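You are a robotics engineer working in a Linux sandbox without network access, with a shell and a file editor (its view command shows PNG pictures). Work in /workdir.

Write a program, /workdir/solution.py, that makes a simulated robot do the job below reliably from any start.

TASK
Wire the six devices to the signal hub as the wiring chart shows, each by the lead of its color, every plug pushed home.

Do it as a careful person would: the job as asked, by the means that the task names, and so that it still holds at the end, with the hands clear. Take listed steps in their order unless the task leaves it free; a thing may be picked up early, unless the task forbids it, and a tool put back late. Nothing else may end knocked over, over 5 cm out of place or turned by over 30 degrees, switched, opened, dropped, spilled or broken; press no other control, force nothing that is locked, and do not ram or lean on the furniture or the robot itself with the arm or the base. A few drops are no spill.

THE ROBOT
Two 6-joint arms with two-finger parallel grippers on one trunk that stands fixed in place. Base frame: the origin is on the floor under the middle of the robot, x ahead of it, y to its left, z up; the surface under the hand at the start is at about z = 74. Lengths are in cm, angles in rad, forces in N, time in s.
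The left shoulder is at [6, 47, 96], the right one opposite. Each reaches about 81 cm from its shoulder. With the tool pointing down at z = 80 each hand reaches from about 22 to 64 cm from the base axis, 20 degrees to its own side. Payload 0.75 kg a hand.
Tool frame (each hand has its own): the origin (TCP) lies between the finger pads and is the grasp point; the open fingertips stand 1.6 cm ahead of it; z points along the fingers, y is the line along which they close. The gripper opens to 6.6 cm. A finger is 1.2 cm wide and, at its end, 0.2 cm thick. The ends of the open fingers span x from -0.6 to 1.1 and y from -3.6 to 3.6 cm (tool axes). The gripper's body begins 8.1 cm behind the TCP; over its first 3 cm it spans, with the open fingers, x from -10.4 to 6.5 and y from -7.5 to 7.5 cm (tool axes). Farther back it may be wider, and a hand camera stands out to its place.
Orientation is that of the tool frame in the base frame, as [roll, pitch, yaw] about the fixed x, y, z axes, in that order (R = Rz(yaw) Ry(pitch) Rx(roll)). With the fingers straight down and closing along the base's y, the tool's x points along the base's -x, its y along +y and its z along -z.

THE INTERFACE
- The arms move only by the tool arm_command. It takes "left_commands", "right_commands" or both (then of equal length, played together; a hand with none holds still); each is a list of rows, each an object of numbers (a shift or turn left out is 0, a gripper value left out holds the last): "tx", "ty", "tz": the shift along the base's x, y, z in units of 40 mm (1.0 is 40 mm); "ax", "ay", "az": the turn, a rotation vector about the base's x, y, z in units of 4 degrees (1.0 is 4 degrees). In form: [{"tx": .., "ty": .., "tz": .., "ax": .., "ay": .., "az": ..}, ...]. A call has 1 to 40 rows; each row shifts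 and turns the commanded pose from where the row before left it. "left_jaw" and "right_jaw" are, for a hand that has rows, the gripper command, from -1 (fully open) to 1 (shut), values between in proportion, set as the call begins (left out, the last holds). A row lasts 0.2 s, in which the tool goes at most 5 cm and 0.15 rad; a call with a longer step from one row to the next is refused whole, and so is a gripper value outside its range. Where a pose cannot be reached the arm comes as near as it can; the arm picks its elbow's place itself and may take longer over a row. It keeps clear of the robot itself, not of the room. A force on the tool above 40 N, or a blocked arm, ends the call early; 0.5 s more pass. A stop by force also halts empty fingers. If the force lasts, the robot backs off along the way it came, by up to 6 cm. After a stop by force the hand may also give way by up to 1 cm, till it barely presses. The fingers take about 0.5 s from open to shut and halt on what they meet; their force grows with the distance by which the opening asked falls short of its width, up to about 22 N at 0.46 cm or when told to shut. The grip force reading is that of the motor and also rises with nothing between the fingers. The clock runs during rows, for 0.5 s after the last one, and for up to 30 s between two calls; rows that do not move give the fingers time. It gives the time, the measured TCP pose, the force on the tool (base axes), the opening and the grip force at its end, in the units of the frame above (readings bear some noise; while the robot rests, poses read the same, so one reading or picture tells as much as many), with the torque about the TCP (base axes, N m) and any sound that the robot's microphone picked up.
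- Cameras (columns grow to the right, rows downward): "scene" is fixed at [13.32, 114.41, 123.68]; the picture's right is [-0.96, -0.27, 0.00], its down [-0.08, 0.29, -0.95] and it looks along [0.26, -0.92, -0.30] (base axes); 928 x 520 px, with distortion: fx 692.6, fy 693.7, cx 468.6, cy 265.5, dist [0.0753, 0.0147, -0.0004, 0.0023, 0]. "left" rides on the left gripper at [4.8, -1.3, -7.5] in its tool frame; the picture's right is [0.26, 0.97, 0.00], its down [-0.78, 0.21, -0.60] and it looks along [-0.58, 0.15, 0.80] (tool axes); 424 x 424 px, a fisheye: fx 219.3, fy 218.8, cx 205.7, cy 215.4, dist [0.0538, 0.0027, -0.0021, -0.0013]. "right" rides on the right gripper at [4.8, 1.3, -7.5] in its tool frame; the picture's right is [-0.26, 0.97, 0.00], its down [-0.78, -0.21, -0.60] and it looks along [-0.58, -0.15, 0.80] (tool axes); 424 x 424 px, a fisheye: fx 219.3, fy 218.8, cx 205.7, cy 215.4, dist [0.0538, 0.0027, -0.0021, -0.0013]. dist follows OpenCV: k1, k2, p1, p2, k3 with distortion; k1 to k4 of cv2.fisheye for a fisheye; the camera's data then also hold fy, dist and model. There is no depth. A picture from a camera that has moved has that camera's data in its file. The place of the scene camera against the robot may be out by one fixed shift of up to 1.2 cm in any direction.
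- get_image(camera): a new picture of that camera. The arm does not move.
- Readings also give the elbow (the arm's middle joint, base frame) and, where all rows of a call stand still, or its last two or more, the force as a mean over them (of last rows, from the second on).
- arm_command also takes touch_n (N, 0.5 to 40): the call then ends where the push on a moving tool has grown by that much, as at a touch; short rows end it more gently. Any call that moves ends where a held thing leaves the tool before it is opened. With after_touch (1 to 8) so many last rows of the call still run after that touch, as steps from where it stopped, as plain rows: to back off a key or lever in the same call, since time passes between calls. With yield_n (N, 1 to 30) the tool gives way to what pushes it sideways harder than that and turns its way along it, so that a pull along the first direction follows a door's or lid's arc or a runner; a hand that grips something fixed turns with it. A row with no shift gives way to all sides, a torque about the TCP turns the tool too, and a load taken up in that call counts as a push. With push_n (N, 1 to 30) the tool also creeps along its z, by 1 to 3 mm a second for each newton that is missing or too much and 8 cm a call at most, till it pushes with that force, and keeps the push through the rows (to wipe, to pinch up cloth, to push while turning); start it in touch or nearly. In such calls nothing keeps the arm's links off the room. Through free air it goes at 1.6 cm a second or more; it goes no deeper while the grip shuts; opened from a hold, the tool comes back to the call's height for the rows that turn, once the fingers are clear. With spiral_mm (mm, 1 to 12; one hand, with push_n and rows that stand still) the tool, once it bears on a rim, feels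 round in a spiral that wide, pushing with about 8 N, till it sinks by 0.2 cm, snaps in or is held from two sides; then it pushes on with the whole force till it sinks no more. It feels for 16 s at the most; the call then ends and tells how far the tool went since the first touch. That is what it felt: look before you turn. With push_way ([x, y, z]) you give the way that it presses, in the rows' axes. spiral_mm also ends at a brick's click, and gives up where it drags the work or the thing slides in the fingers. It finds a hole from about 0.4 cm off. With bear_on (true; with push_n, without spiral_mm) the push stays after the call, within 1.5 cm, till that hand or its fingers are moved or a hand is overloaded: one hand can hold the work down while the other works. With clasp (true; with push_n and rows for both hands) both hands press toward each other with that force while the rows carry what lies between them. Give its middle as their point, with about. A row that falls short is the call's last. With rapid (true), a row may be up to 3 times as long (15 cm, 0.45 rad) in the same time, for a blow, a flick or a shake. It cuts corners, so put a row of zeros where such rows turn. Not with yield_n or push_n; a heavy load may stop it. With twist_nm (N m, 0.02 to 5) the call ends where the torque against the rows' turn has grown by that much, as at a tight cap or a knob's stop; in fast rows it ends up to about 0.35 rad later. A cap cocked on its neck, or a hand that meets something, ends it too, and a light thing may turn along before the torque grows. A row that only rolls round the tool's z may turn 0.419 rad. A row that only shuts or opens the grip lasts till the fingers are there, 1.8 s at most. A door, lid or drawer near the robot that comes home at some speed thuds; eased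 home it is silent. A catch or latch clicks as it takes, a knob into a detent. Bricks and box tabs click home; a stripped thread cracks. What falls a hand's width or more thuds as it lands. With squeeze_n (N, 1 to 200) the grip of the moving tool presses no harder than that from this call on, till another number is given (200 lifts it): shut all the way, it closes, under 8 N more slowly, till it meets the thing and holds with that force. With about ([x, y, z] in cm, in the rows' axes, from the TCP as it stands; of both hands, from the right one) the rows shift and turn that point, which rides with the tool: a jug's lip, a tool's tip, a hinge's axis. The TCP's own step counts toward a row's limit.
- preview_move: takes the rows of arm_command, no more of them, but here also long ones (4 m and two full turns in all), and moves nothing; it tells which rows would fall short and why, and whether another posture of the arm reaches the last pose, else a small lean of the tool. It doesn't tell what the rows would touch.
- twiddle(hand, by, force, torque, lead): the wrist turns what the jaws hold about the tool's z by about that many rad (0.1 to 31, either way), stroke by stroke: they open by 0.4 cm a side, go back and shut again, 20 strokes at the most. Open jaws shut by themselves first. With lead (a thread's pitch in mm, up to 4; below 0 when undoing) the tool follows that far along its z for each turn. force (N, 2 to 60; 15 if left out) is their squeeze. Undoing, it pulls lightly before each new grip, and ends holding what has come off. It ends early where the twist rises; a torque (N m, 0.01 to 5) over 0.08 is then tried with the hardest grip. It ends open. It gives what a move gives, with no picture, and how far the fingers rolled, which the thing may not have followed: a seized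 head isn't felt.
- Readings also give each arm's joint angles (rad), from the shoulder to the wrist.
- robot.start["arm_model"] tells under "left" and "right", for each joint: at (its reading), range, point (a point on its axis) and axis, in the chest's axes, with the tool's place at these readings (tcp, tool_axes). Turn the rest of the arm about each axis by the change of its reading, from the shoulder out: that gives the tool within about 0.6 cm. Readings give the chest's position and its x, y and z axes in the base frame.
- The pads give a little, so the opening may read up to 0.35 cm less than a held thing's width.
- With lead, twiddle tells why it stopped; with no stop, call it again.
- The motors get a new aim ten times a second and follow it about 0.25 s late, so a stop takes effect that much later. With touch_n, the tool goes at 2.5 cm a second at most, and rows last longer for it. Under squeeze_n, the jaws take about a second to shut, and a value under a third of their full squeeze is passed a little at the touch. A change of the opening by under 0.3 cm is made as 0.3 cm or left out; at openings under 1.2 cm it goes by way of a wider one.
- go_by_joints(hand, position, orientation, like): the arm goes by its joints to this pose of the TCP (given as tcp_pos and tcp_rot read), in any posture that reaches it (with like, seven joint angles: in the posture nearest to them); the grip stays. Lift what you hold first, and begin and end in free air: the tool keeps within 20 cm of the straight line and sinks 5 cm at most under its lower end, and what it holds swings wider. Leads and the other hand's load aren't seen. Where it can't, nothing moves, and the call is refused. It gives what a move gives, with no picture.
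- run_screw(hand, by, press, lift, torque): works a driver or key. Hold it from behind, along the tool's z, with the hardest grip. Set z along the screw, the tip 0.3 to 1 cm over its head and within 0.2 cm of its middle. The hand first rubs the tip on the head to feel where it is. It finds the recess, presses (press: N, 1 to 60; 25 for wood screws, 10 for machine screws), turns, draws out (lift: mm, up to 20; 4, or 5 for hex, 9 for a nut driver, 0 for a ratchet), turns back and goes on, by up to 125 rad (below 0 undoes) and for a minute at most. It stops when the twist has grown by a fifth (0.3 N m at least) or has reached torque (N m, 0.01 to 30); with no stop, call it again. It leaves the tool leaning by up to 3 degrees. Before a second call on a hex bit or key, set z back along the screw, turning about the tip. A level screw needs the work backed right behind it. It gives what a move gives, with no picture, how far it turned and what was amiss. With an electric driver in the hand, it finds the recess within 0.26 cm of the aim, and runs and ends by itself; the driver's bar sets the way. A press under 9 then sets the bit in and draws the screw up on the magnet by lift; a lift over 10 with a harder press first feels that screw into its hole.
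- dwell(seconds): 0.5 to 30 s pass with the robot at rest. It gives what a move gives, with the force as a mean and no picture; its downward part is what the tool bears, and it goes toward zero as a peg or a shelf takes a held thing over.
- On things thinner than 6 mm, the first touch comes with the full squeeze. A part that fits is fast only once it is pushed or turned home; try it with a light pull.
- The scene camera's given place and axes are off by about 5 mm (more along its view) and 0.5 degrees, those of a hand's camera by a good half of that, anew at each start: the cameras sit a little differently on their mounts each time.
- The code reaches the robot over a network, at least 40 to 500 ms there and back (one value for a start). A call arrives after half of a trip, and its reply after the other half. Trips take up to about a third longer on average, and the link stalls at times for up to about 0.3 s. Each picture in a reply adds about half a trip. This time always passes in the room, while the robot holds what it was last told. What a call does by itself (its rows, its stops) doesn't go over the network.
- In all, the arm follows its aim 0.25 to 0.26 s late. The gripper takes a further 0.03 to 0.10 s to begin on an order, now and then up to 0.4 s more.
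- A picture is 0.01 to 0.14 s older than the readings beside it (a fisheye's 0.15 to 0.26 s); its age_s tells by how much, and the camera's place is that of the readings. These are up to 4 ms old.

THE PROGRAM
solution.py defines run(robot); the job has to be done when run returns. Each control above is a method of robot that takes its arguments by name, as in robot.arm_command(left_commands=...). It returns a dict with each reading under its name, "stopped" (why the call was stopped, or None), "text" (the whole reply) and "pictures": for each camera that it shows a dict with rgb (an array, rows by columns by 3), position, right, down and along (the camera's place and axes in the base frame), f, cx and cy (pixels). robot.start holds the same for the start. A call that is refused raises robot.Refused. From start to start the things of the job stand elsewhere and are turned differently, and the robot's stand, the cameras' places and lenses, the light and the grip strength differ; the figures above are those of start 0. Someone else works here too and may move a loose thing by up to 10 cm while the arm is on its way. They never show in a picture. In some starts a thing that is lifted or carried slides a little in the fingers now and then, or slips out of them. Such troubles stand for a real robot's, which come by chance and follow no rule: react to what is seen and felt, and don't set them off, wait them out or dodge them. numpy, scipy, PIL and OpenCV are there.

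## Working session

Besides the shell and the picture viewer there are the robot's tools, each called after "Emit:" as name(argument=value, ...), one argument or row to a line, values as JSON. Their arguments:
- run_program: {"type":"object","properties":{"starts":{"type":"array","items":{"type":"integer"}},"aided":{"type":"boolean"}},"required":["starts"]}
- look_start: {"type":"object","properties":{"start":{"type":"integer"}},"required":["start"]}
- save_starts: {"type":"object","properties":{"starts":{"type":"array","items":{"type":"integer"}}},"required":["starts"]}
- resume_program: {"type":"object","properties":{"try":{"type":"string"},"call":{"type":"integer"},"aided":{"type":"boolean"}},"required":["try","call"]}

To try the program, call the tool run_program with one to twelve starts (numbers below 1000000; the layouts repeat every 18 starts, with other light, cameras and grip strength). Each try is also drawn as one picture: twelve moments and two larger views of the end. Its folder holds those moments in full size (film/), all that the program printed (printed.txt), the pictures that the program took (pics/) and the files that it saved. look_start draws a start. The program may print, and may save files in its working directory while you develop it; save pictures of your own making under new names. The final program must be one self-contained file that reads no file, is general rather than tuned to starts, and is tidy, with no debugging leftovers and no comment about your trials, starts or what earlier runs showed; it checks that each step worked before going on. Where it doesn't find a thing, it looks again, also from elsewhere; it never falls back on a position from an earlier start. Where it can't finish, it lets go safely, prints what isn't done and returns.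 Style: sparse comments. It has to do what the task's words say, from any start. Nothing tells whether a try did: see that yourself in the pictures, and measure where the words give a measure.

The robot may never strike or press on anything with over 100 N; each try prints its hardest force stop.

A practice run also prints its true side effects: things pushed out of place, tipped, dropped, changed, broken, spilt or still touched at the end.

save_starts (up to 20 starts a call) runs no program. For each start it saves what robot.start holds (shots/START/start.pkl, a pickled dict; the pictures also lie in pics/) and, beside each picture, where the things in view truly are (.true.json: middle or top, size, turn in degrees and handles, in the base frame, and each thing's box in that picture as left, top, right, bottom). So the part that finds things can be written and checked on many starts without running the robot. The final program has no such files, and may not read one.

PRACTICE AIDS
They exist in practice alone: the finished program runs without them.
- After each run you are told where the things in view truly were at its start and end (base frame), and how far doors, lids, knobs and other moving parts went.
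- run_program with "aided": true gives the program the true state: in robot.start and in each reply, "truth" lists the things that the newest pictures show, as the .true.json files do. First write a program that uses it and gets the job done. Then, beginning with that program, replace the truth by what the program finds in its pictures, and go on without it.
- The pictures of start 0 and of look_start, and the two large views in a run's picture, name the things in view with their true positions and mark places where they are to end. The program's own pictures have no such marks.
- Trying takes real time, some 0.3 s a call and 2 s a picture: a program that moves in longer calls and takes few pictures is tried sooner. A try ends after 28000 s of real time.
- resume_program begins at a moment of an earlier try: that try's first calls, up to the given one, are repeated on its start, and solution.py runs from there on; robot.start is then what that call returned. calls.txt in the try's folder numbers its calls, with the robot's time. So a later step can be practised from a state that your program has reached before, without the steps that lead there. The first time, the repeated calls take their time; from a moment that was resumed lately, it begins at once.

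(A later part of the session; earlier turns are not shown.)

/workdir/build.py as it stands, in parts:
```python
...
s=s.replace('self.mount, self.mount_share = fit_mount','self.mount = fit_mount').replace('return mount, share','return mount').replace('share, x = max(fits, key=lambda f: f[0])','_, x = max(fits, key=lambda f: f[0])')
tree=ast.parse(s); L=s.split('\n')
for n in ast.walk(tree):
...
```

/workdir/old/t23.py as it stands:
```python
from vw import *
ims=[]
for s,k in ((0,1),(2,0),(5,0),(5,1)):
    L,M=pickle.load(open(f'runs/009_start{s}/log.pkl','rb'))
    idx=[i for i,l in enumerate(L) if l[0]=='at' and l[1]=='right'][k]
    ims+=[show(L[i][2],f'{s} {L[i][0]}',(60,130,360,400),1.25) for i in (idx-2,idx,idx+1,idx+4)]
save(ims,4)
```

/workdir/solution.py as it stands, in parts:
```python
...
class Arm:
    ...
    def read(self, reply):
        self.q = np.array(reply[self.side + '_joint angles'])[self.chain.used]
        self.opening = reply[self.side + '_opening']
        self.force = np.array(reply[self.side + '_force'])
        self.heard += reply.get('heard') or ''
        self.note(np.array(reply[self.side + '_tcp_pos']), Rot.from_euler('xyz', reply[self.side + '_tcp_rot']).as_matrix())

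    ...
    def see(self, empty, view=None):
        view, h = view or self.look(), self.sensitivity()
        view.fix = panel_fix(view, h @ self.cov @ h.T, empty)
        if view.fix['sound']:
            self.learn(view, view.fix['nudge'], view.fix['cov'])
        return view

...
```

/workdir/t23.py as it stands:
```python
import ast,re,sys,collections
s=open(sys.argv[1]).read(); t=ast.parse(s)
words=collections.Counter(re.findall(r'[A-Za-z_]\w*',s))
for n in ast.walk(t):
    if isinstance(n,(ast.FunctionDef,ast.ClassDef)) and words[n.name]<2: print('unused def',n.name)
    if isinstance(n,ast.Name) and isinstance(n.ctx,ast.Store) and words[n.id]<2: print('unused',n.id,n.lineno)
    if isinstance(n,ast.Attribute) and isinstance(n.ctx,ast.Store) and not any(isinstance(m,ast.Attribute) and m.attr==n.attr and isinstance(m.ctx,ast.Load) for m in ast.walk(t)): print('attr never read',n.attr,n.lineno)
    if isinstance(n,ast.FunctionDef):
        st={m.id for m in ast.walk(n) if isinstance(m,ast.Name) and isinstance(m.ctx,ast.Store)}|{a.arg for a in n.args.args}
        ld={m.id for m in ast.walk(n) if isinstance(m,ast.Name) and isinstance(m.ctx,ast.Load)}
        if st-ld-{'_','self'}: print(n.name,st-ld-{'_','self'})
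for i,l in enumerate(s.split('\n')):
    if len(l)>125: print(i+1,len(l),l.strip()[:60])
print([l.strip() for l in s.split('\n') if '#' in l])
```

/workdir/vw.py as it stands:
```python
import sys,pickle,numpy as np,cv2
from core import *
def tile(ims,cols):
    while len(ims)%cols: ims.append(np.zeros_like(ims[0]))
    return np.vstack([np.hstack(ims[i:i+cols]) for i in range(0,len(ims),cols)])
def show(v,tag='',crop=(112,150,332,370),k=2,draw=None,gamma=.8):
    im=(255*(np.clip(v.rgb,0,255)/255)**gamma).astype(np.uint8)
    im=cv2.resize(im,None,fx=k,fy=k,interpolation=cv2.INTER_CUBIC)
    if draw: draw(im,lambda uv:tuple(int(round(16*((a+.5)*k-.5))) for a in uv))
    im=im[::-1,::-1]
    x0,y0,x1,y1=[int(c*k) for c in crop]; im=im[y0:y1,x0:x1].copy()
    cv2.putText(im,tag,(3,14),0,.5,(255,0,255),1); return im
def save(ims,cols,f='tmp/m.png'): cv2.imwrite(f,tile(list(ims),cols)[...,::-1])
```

```bash
cd /workdir && sed -n 1120,1670p solution.py
```

```text
                return pose

    def hoist(self, start, landing, side):
        """Lifts the whole lead, so that it drags nothing along, stands its far plug on the table and tips it backward."""
        def nearest(x, y, drop=0.0):
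            if not self.holding():
                raise Failed('the plug has slipped out')
            return next(filter(None, (self.aloft(x, y + shift * self.sign, drop) for shift in range(90))))

        x, y = landing
        self.travel(*nearest(-15, start), 3)
        self.go(*nearest(-15, y), 3, speed=4)
        self.go(*nearest(x + 1.5, y), 3)
        self.robot.dwell(seconds=1.5)
        self.go(*nearest(x + 1.5, y, 6), 3, speed=2)
        self.go(*nearest(x - 9, y + 3 * side, 18), 3, speed=2)

    def lay_pose(self, spot, yaw):
        tcp, axes = self.hold.tool_pose(np.array([*spot, LYING + 0.1]), level_frame(yaw))
        return np.r_[tcp[:2], max(tcp[2], TABLE + 1.95)], axes

    def can_lay(self, spot, yaw):
        tcp, axes = self.lay_pose(spot, yaw)
        return self.can_reach([(tcp, axes), (tcp + [0, 0, 6], axes)], 0, 0.12)

    def lay(self, spot, yaw):
        tcp, axes = self.lay_pose(spot, yaw)
        self.travel(tcp + [0, 0, 2], axes)
        self.view()
        self.go(*self.lay_pose(spot, yaw), 2, speed=1)
        self.let_go()

    def set_down(self):
        """Lays what the hand holds on the table near by."""
        if self.holding():
            here = self.pose()[0]
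            for shift, yaw in itertools.product((0, 4, -4, 8, -8), np.array([0, 20, -20, 40, -40]) * DEG):
                if self.can_lay([-12, here[1] + shift], yaw):
                    return self.lay([-12, here[1] + shift], yaw)
        self.let_go()

    def tip(self, socket):
        centre, axes = self.hold.plug_pose(*self.pose())
        return centre + TIP * axes[:, 0] - SOCKETS[socket]

    def push(self, socket, depth, force, aside=(0, 0)):
        reply = self.move(*self.hold.seating_pose(socket, depth, aside), speed=0.4, force=np.array([force, 0, 0.0]))
        return reply['stopped']

    def holding(self):
        return self.hold is not None and self.opening > 1.0

    def line_up(self, socket):
        """Brings the pin right before the hole."""
        for attempt in range(5):
            if attempt < 3 and not self.hold.refit(self.view()):
                raise Failed('the plug has slid in the fingers')
            if not self.can_reach([self.hold.seating_pose(socket, 1.0)], -0.5, 0.05):
                raise Failed('the socket is out of reach with this grip')
            tip = self.tip(socket)
            if abs(tip[0] + 0.5) < 0.25 and np.linalg.norm(tip[1:]) < 0.14:
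                return
            near = tip[0] > -2 and np.linalg.norm(tip[1:]) < 0.6
            self.go(*self.hold.seating_pose(socket, -0.5 if near else -1.3), speed=1.5, in_air=not near)
        if np.linalg.norm(self.tip(socket)[1:]) > 0.45:
            raise Failed('the plug could not be lined up')

    def press_home(self, socket):
        """Feels the pin into the hole and pushes ever harder till the plug snaps in."""
        self.heard = ''
        self.push(socket, 0.0, 0)
        self.push(socket, 0.4, 2)
        for feel, forces in ((self.tip(socket)[0] < 0.25, (8, 14)), (True, (8, 14, 20, 26))):
            if feel and 'snap' not in self.heard and self.holding():
                self.relax()
                self.command([{}] * 3, push_n=8, spiral_mm=4, push_way=[1, 0, 0])
                self.lead = np.zeros(6)
            aside = self.tip(socket)[1:]
            for force in forces:
                astray = np.linalg.norm(self.tip(socket)[1:]) > 0.55 or self.tip(socket)[0] > 1.45
                if 'snap' in self.heard or astray or not self.holding() or self.push(socket, 1.0, force, aside):
                    return 'snap' in self.heard
        return 'snap' in self.heard

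    def bottom_out(self):
        """A plug snaps in a little short of home: pushes it the rest of the way; False where the hand backed off."""
        tcp, axes = self.pose()
        for force in (16, 21, 26):
            reply = self.move(tcp + [0.15, 0, 0], axes, speed=0.4, force=np.array([force, 0, 0.0]))
            if reply['stopped'] or np.linalg.norm(self.force) > 28:
                break
        return self.pose()[0][0] > tcp[0] - 0.4

    def relax(self):
        self.move(*self.pose(), force=np.zeros(3))

    def leave(self, socket):
        self.empty.discard(socket)
        self.relax()
        self.let_go(2.4)

    def insert(self, socket):
        self.travel(*self.hold.seating_pose(socket, -3.5))
        for _ in range(3):
            self.line_up(socket)
            if self.press_home(socket) and self.bottom_out():
                return self.leave(socket)
            self.relax()
            self.go(self.pose()[0] - [3, 0, 0], self.pose()[1], 3, speed=1)
            if not self.holding():
                raise Failed('the plug has slipped out')
        raise Failed('the plug did not go in')

    def gap(self, socket, colour):
        """How far a plug of this colour is seen to stand out of a socket; 1 where it is not found there."""
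        view, home = self.view(), HOMES[socket]
        if colour == 'black' and IS_PORT[socket]:
            return 1.0 if shows_ring(view, socket) else 0.25
        fit = max((fit_plug(view, colour, home - [out, 0, 0], np.eye(3), roll * DEG, SEATED, (3, 2, 1.5, 1.5))
                   for roll in (-30, 0, 30) for out in (0, 0.4)), key=lambda f: f['share'])
        return max(home[0] - fit['centre'][0], 0.25 * (not view.fix['sound'])) if fit['share'] > 0.7 else 1.0

    def check(self, socket, colour):
        """Looks at a plug in its socket. One that may be short of home is pushed again, one that is out put in anew."""
        self.travel([-9, max(SOCKET_Y[socket] * self.sign, 3) * self.sign, 6], hand_frame(0, 20 * DEG), opening=6.6)
        gap = self.gap(socket, colour)
        if gap < 0.15:
            return self.empty.discard(socket)
        self.travel(*grasp_pose(HOMES[socket], 0, TILT, above=3), opening=2.5)
        gap = min(gap, self.gap(socket, colour))
        self.go(*grasp_pose(HOMES[socket] - [0.3, 0, 0.2] * np.array(gap > 0.4), 0, TILT), 0.3, speed=1)
        self.command([{}] * 3, opening=0)
        self.empty.add(socket)
        if self.opening < 1.1:
            return self.let_go(2.4)
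        if gap <= 0.4 and self.bottom_out():
            return self.leave(socket)
        self.relax()
        here, tool = self.pose()
        self.hold = Hold(colour, hand_frame(0, TILT).T @ GRIP, hand_frame(0, TILT).T)
        self.go(here - [3, 0, 0], tool, 3, speed=1)
        self.insert(socket)


SLACK_SPAN = 26.0
MOST_STEPS = 65
OUTLOOKS = [((23, 23), 17), ((40, 40), 17), ((4, 36), 17), ((36, 4), 17), ((22, 22), 24)]
CHART_LOOKS = [(20, 13, 6), (25, 17, 9, 2), (29, 22, 11, 4)]
LABEL_LOOKS = [(-10, 4, 25), (-9, 3, 28), (-8, 3, 22)]
MIDDLE = np.array([-6.0, 6.0])
DIRECT_GRIPS = [(44, 0), (47, 0), (41, 0), (44, 9), (44, -9), (34, 0), (44, 18), (44, -18), (28, 0)]
OTHER_GRIPS = [(44, 0), (44, 9), (44, -9), (34, 0), (44, 18), (44, -18), (34, 18), (34, -18), (22, 0), (10, 0), (0, 0),
               (10, 18), (10, -18), (-12, 0), (-25, 0)]


def overlap(a, b):
    return max(min(a[1], b[1]) - max(a[0], b[0]), 0)


def spread_heading(apart):
    """The heading that a plug springs to when it lies so far to the left of its twin."""
    return np.sign(apart) * np.clip((np.abs(apart) - 8) * 2, -10, 40) * DEG


class Lead:
    def __init__(self, colour, sockets, empty):
        self.colour, self.sockets, self.empty = colour, sorted(sockets), empty
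        self.span = np.sort(SOCKET_Y[self.sockets]) + [-1, 1]
        self.plugs, self.covers = [], None
        self.setbacks = self.misses = self.parked = self.laid = 0

    def open_sockets(self):
        return [s for s in self.sockets if s in self.empty]

    def extent(self):
        """The stretch of the table over which the loose plugs and the cord right behind them lie."""
        ys = [p['centre'][1] - back * p['axes'][1, 0] for p in self.plugs for back in (0, 7)]
        return np.array([min(ys) - 0.5, max(ys) + 0.5])

    def twin(self, plug):
        return next((p for p in self.plugs if p is not plug), None)

    def side(self, plug):
        """+1 for the lead's left end, -1 for its right end."""
        twin, sockets = self.twin(plug), self.open_sockets()
        if twin is None:
            return 1 if min(sockets, key=lambda s: abs(SOCKET_Y[s] - plug['centre'][1])) == self.sockets[0] else -1
        across = plug['axes'][:, 1] + twin['axes'][:, 1]
        return 1 if (plug['centre'] - twin['centre']) @ across > 0 else -1

    def socket(self, side):
        return self.sockets[0 if side > 0 else 1]


class Job:
    def __init__(self, robot):
        self.empty = set(range(12))
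        self.hands = [Hand(robot, side, self.empty) for side in ('left', 'right')]
        self.leads, self.plugs, self.unseen, self.steps = [], [], None, 0

    def begin(self):
        left, right = self.hands
        left.find_panel()
        left.rest()
        right.state[6:12] = left.state[6:12]
        right.find_panel()

    def read_wiring(self):
        """Looks at the chart and at the sockets' labels; where the reading is not clear, again from elsewhere."""
        charts, labels = [], []
        for asides, (back, up, tilt) in zip(CHART_LOOKS, LABEL_LOOKS):
            for hand in self.hands[::-1]:
                self.make_room(hand, 4 * hand.sign)
                charts += hand.sweep(-5, asides, 22, 32 * DEG)
                labels += hand.sweep(back, (4, *SOCKET_Y[2::-1]), up, tilt * DEG)
            wiring, margin = read_chart(charts[-12:], labels)
            if margin > 0.1:
                self.leads = [Lead(colour, sockets, self.empty) for colour, sockets in wiring.items()]
                return
        raise Failed('the wiring chart could not be read')

    def survey(self):
        """Looks over the table; where plugs are missing or unclear, from more places and for more ways of lying."""
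        views, found = [], []

        def unclear():
            clear = [p['colour'] for p in distinct(found) if p['worth'] > CLEAR]
            return [lead.colour for lead in self.leads if clear.count(lead.colour) < len(lead.open_sockets())]

        for asides, back in OUTLOOKS:
            for hand, aside in sorted(zip(self.hands, asides), key=lambda pair: -pair[1]):
                hand.rest(aside, back)
            fresh = [hand.view() for hand in self.hands]
            for view in fresh:
                view.maps, view.seen = colour_maps(view)
                views.append(view)
            for lies in (LEVEL, PROPPED):
                for view, colour in itertools.product(fresh, unclear()):
                    known = ([(p['centre'], p['axes']) for p in found if p['worth'] > 0.85]
                             + [(HOMES[s], np.eye(3)) for s in range(12) if s not in self.empty])
                    plugs = find_plugs(view, colour, lies, ~np.any([~BARE] + [covered(view, *k) for k in known], 0))
                    found += [p for p in plugs if p['worth'] > 0.4]
            if not unclear():
                break
        for lead in self.leads:
            lead.plugs = [p for p in distinct(found) if p['colour'] == lead.colour][:len(lead.open_sockets())]
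        self.plugs = [p for lead in self.leads for p in lead.plugs]
        nearest = np.argmin([np.linalg.norm(MAP - v.eye, axis=-1) + 999 * ~v.seen for v in views], 0)
        for lead in self.leads:
            maps = [on_map(v.maps[lead.colour], along_sight(v, MAP if lead.open_sockets() else SAG)) for v in views]
            lead.covers = long_parts(np.choose(nearest, maps))
            if not lead.open_sockets():
                lead.covers &= np.abs(MAP[..., 1] - lead.span.mean()) < np.ptp(lead.span) / 2 + 3
        self.unseen = ~np.any([v.seen for v in views], 0)

    def free_room(self, lead):
        """For each spot of the table, how far it is from everything but this lead."""
        taken = np.any([other.covers for other in self.leads if other is not lead], 0)
        for other in self.plugs:
            if other['colour'] != lead.colour:
                taken |= (np.abs((MAP - other['centre']) @ other['axes'])[..., :2] < [TIP + 0.5, BODY[1] + 0.6]).all(-1)
        return ndimage.distance_transform_edt(~taken) / MAP_PER_CM

    def loose(self, but):
        return [lead for lead in self.leads if lead is not but and len(lead.open_sockets()) == 2 and lead.plugs]

    def blockers(self, lead):
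        """The loose leads that this one would come to lie over."""
        return [other for other in self.loose(lead) if overlap(other.extent(), lead.span) > 0]

    def takers(self, socket, tilt=TILT):
        return [h for h in self.hands if h.can_reach([grasp_pose(HOMES[socket], 0, tilt)], 0.5)]

    def grip_for(self, plug, hands, grips):
        """The first hand, tilt and skew with which a plug can be taken, or None."""
        for tilt, skew in np.array(grips) * DEG:
            poses = [grasp_pose(plug['centre'], heading(plug['axes']) + skew, tilt, dip(plug['axes']), above)
                     for above in (0, 7)]
            for hand in sorted(hands(tilt), key=lambda h: -h.wrist_room(*poses[0])):
                if hand.can_reach(poses):
                    return hand, tilt, skew

    def direct_grip(self, plug, socket):
        return self.grip_for(plug, lambda tilt: self.takers(socket, tilt), DIRECT_GRIPS)

    def pick_cost(self, plug, room, grip):
        body = plug['centre'] + np.outer([-1, 0, 1], plug['axes'][:, 0])
        return (np.clip(2 - on_map(room, body).min(), 0, 2) + 3 * (1 - plug['worth']) + 2 * abs(grip[2])
                + 0.5 * (TILT - grip[1]) + np.random.uniform(0, 0.1))

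    def stays_put(self, lead, plug, goal):
        """Whether the other plug can be left lying while this one goes to y = goal."""
        twin = lead.twin(plug)
        if twin is None:
            return len(lead.open_sockets()) == 1
        return 3 < (goal - twin['centre'][1]) * lead.side(plug) < SLACK_SPAN

    def best_start(self, lead):
        """The cheapest plug to go on with: cost, plug, grip, and whether it can go straight to its socket."""
        room, options = self.free_room(lead), []
        for plug in lead.plugs:
            side = lead.side(plug)
            socket = lead.socket(side)
            direct = self.direct_grip(plug, socket)
            grip = direct or self.grip_for(plug, lambda tilt: self.hands, OTHER_GRIPS)
            if grip:
                cost = self.pick_cost(plug, room, grip) + np.random.uniform(0, 1.5 * lead.setbacks)
                if direct:
                    cost += 0.8 * (not self.stays_put(lead, plug, SOCKET_Y[socket]))
                else:
                    cost += 2.5 + 2 * (side * (SOCKET_Y[socket] - plug['centre'][1]) < 0)
                options.append((cost, plug, grip, bool(direct)))
        return min(options, key=lambda o: o[0]) if options else None

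    def next_lead(self):
        """A half-plugged lead first; else the one with the fewest others in its way."""
        options = []
        for lead in self.leads:
            start = self.best_start(lead)
            if start:
                others = self.loose(lead)
                cost = 0.2 * start[0] + 2 * lead.setbacks + 3 * (len(lead.open_sockets()) - len(lead.plugs))
                if len(lead.open_sockets()) == 1:
                    cost -= 4
                else:
                    cost += 2 * len(self.blockers(lead)) + 0.3 * np.abs(lead.span).max()
                    cost += 3 * any(o.laid > lead.laid and overlap(o.extent(), lead.extent()) for o in others)
                    if not overlap(lead.extent(), MIDDLE) and lead.extent()[0] * lead.span.mean() < 0:
                        cost += 2.5 if any(overlap(o.extent(), MIDDLE) for o in others) else -1
                options.append((cost, lead, start))
        return min(options, key=lambda o: o[0])[1:] if options else None

    def landing(self, hand, lead, side, goal):
        """Where to set down the far plug of a hoisted lead whose held plug goes to y = goal."""
        room, takers, options = self.free_room(lead), self.takers(lead.socket(-side)) or self.hands, []
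        patch = np.array([[x, y] for x in np.arange(-3, 3.5) for y in (-1, 0, 1)])
        for x, gap in itertools.product((-10, -12, -14, -16), np.arange(7, SLACK_SPAN - 2)):
            y = goal - side * gap
            pose = grasp_pose(np.array([x, y, LYING]), -side * spread_heading(gap), TILT)
            clear = np.minimum(on_map(room, patch + [x, y]), 3)
            hanging = [s for s in range(12) if s not in self.empty and abs(SOCKET_Y[s] - y) < 3.5]
            cost = (-0.7 * clear.mean() - 0.3 * clear.min() + 0.05 * abs(gap - 14) + 0.05 * abs(x + 11)
                    + 0.3 * max(x + 13, 0) * bool(hanging) + 0.3 * max(abs(y) - 29, 0)
                    + 0.3 * max(3 - max(h.wrist_room(*pose) for h in takers), 0)
                    + 1.5 * sum(overlap(o.extent(), [y - 3, y + 3]) > 0 for o in self.loose(lead)))
            options.append((cost, (x, y)))
        options.sort()
        return next((spot for _, spot in options if hand.aloft(spot[0] + 1.5, spot[1])), options[0][1])

    def lay_spot(self, hand, lead, side, hoisted):
        """A bare spot within this hand's reach, from which the plug can go on to its socket."""
        room, options = self.free_room(lead) * ~self.unseen, []
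        takers = self.takers(lead.socket(side)) or self.hands
        footprint = np.array([[a, 0, 0] for a in (-2.5, -1, 0, 1, 2.2)])
        anchor = SOCKETS[lead.socket(-side), :2] - [4, 0]
        for y in np.arange(-28, 29, 1.0):
            yaw = 0 if hoisted else spread_heading(y - anchor[1])
            spots = np.array([[x, y, LYING] for x in np.arange(-18, -7, 1.0)])
            giver = hand.wrist_room(*hand.hold.tool_pose(spots, level_frame(yaw)))
            taker = np.max([h.wrist_room(*grasp_pose(spots, yaw, TILT)) for h in takers], 0)
            clear = on_map(room, spots[:, None] + footprint @ level_frame(yaw).T).min(1)
            cost = (-1.5 * np.minimum(clear, 2.6) + 1.2 * np.maximum(3 - taker, 0) + 20 * np.maximum(0.5 - giver, 0)
                    + 0.04 * abs(y - SOCKET_Y[lead.socket(side)]) + 0.1 * np.abs(spots[:, 0] + 11)
                    + 1.5 * sum(overlap(o.extent(), [y - 2, y + 2]) > 0 for o in self.loose(lead)))
            if len(lead.open_sockets()) == 1:
                cost += np.maximum(np.linalg.norm(spots[:, :2] - anchor, axis=1) - SLACK_SPAN, 0)
                cost += 2 * ((y - anchor[1]) * side < 3)
            options.append((cost.min(), spots[cost.argmin(), :2], yaw))
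        options.sort(key=lambda o: o[0])
        best = next((o for o in options if hand.can_lay(*o[1:])), options[0])
        return best[1:]

    def make_room(self, hand, *ys):
        for other in self.hands:
            need = max(y * other.sign for y in ys) + 26
            if other is not hand and other.pose()[0][1] * other.sign < need:
                other.rest(np.clip(need, 36, 48))

    def way_out(self, lead, plug, grip):
        """A shift that takes a plug from under a plugged cord, which the fingers would catch; None where none is needed."""
        cords = np.any([other.covers & (not other.open_sockets()) for other in self.leads], 0)
        clear, room = ndimage.distance_transform_edt(~cords) / MAP_PER_CM, self.free_room(lead)
        front = plug['centre'] + np.outer([-0.5, 0.5, 1.5, 2.2], plug['axes'][:, 0])
        shifts = np.array([[x, y, 0] for x in np.arange(-4, 2.1, 0.5) for y in np.arange(-4, 4.1, 0.5)])
        gain = (np.minimum(on_map(room, front + shifts[:, None]).min(1), 2.6) - 0.12 * np.linalg.norm(shifts, axis=1)
                - 9 * (plug['centre'][0] + shifts[:, 0] > -5))
        if cords.any() and on_map(clear, front).min() < 1.4:
            hand, tilt, skew = grip
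            for shift in shifts[np.argsort(-gain)[:40]]:
                if hand.can_reach([grasp_pose(plug['centre'] + shift, heading(plug['axes']) + skew, tilt)], 0, 0.15):
                    return shift

    def take(self, lead, plug, grip):
        hand, others, least = grip[0], [p for p in self.plugs if p is not plug], 0.55 - 0.1 * min(lead.setbacks, 2)
        self.make_room(hand, plug['centre'][1])
        lead.misses += 1
        hand.grip(plug, *grip[1:], others, least)
        lead.misses = 0
        shift = self.way_out(lead, plug, grip)
        if shift is not None:
            hand.slide(shift)
            hand.grip(dict(plug, centre=plug['centre'] + shift), *grip[1:], others, least)
        return hand.lift()

    def swing(self, hand, lead, plug, landing):
        start = (lead.twin(plug) or plug)['centre'][1]
        self.make_room(hand, start, landing[1])
        hand.hoist(start, landing, lead.side(plug))

    def put_down(self, hand, lead, plug, side, anchored):
        hoisted = not anchored and len(lead.open_sockets()) == 2
        spot, yaw = self.lay_spot(hand, lead, side, hoisted)
        if hoisted and not self.stays_put(lead, plug, spot[1]):
            self.swing(hand, lead, plug, self.landing(hand, lead, side, spot[1]))
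        self.make_room(hand, spot[1])
        hand.lay(spot, yaw)

    def bring(self, lead, plug, grip, direct):
        """Takes a plug to its socket; where that cannot be done in one go, lays it down in a better place."""
        hand, side, landed = grip[0], lead.side(plug), False
        socket = lead.socket(side)
        try:
            if self.take(lead, plug, grip) and hand.can_reach([hand.hold.seating_pose(socket, 1.0)], -0.3, 0.1):
                if not self.stays_put(lead, plug, SOCKET_Y[socket]):
                    self.swing(hand, lead, plug, self.landing(hand, lead, side, SOCKET_Y[socket]))
                landed = True
                self.make_room(hand, SOCKET_Y[socket])
                hand.insert(socket)
                return
            lead.setbacks += direct
        except Failed:
            lead.setbacks += 1
        if hand.holding():
            self.put_down(hand, lead, plug, side, landed)
        else:
            hand.let_go()

    def park(self, lead, waiting):
        """Moves a lead out of the way of those that have to be plugged before it; False where it is left lying."""
        room, first, options = self.free_room(lead), [waiting] + self.blockers(lead), []
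        for plug, hand in itertools.product(lead.plugs, self.hands):
            grip = self.grip_for(plug, lambda tilt: [hand], OTHER_GRIPS)
            relay = 2 * sum(hand not in self.takers(socket) for socket in lead.sockets)
            for middle in np.arange(0, 45, 1.0) * hand.sign if grip else ():
                place = middle + np.array([-6, 6])
                cost = self.pick_cost(plug, room, grip) + 0.06 * abs(middle - lead.span.mean())
                for other in self.loose(lead):
                    cost += (overlap(place, other.span) + overlap(place, other.extent())) * (3 if other in first else 0.2)
                ends = np.array([[-11, middle + s * 4.5 * lead.side(plug)] for s in (1, -1)])
                cost -= np.minimum(on_map(room, ends[:, None] + [[-2, 0], [0, 0], [2, 0]]).min(1), 2.5).sum()
                options.append((cost + relay, plug, grip, *ends))
        if not options:
            return False
        _, plug, grip, spot, landing = min(options, key=lambda o: o[0])
        if all(np.linalg.norm(np.array([spot, landing]) - p['centre'][:2], axis=1).min() < 3.5 for p in lead.plugs):
            return False
        hand = grip[0]
        lead.parked += 1
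        self.take(lead, plug, grip)
        self.swing(hand, lead, plug, landing)
        yaws = np.array([10, 20, 0, 30, -10]) * DEG * hand.sign
        hand.lay(spot, next((yaw for yaw in yaws if hand.can_lay(spot, yaw)), 0))
        return True

    def draw_out(self, lead, plug):
        """Drags a plug from where it cannot be taken; False where no hand gets there at all."""
        along = wrap(2 * heading(plug['axes'])) / 2
        for yaw, tilt, hand in itertools.product(along * np.linspace(1, 0, 7), (TILT, 48 * DEG, 30 * DEG), self.hands):
            if hand.can_reach([grasp_pose(plug['centre'], yaw, tilt, above=above) for above in (0, 5)], 0, 0.1):
                lead.setbacks += 1
                lead.misses = 0
                self.make_room(hand, plug['centre'][1])
                hand.drag(plug, yaw, tilt)
                return True
        return False

    def step(self):
        """Moves one plug on; False where none is left that can be taken."""
        self.survey()
        choice = self.next_lead()
        stuck = [lead for lead in self.leads if (choice is None or lead.setbacks < 2) and not self.best_start(lead)]
        if any(self.draw_out(lead, plug) for lead in stuck for plug in lead.plugs if plug['worth'] > 0.55):
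            return True
        if choice is None:
            return False
        lead, (_, plug, grip, direct) = choice
        if lead.misses >= 2 and self.draw_out(lead, plug):
            return True
        blockers = [b for b in self.blockers(lead) if b.parked < 2] if len(lead.open_sockets()) == 2 else []
        for blocker in sorted(blockers, key=lambda b: -b.laid):
            blocker.laid = self.steps
            if self.park(blocker, lead):
                return True
        lead.laid = self.steps
        self.bring(lead, plug, grip, direct)
        return True

    def inspect(self):
        for hand, sockets in zip(self.hands, (range(6), range(11, 5, -1))):
            for socket in sockets:
                colour = next(lead.colour for lead in self.leads if socket in lead.sockets)
                self.make_room(hand, SOCKET_Y[socket])
                hand.check(socket, colour)

    def free_hands(self):
        for hand in self.hands:
            try:
                if hand.opening < 6:
                    hand.set_down()
            except Failed:
                hand.command([{}] * 3, opening=3.5)
                hand.hold = None

    def wire(self):
        """Plugs and checks in turn till a check finds all in place."""
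        idle = 0
        while self.steps < MOST_STEPS and idle < 3:
            self.steps += 1
            try:
                if self.empty and self.step():
                    continue
                self.inspect()
                if not self.empty:
                    return
                idle += 1
            except Failed:
                self.free_hands()
        raise Failed('the plugs could not all be put in and checked')

    def withdraw(self):
        self.free_hands()
        for hand in sorted(self.hands, key=lambda h: -h.pose()[0][1] * h.sign):
            try:
                hand.rest(30)
            except Failed as reason:
                print(f'The {hand.side} hand could not be drawn back: {reason}')


def run(robot):
    job = Job(robot)
    try:
        job.begin()
        job.read_wiring()
        job.wire()
    except Failed as reason:
        print('Not finished:', reason)
        for lead in job.leads:
            if lead.open_sockets():
                print(f'The {lead.colour} lead has {len(lead.open_sockets())} of its plugs not put in.')
    finally:
        job.withdraw()
```

```bash
cd /workdir && python3 - <<'E'
s=open('build.py').read()
s=s.replace("tree=ast.parse(s);","s=s.replace('        view = self.see(self.empty)\\n        return view\\n','        return self.see(self.empty)\\n')\ntree=ast.parse(s);",1)
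open('build.py','w').write(s)
E
python3 build.py && python3 t23.py solution.py && grep -n -A2 'def view' solution.py && python3 -c "import solution; print(solution.run)" && cp solution.py old/final_v3.py && md5sum solution.py
```

```text
1670 lines; long: [] 
unused def run
["# Panel frame: x into the sockets' face, y along the row to the left, z up from the socket row.", '# Tool frame, y measured outward from the pad: three edges of a finger, and its whole outline from the camera.', '# Plug frame: origin in the middle of the body, x toward the pin.', '# The cords of a plugged lead hang in the air, sinking from the sockets to the table.', '# Board frame: u to the right, v up the leaning board.', '# Corners of the gripper in the tool frame: finger rail, motor, camera and wrist.']
1007:    def view(self):
1008-        return self.see(self.empty)
1009-
<function run at 0x7f4564149800>
c4b400366de5bbaa49b915f48651a690  solution.py
```

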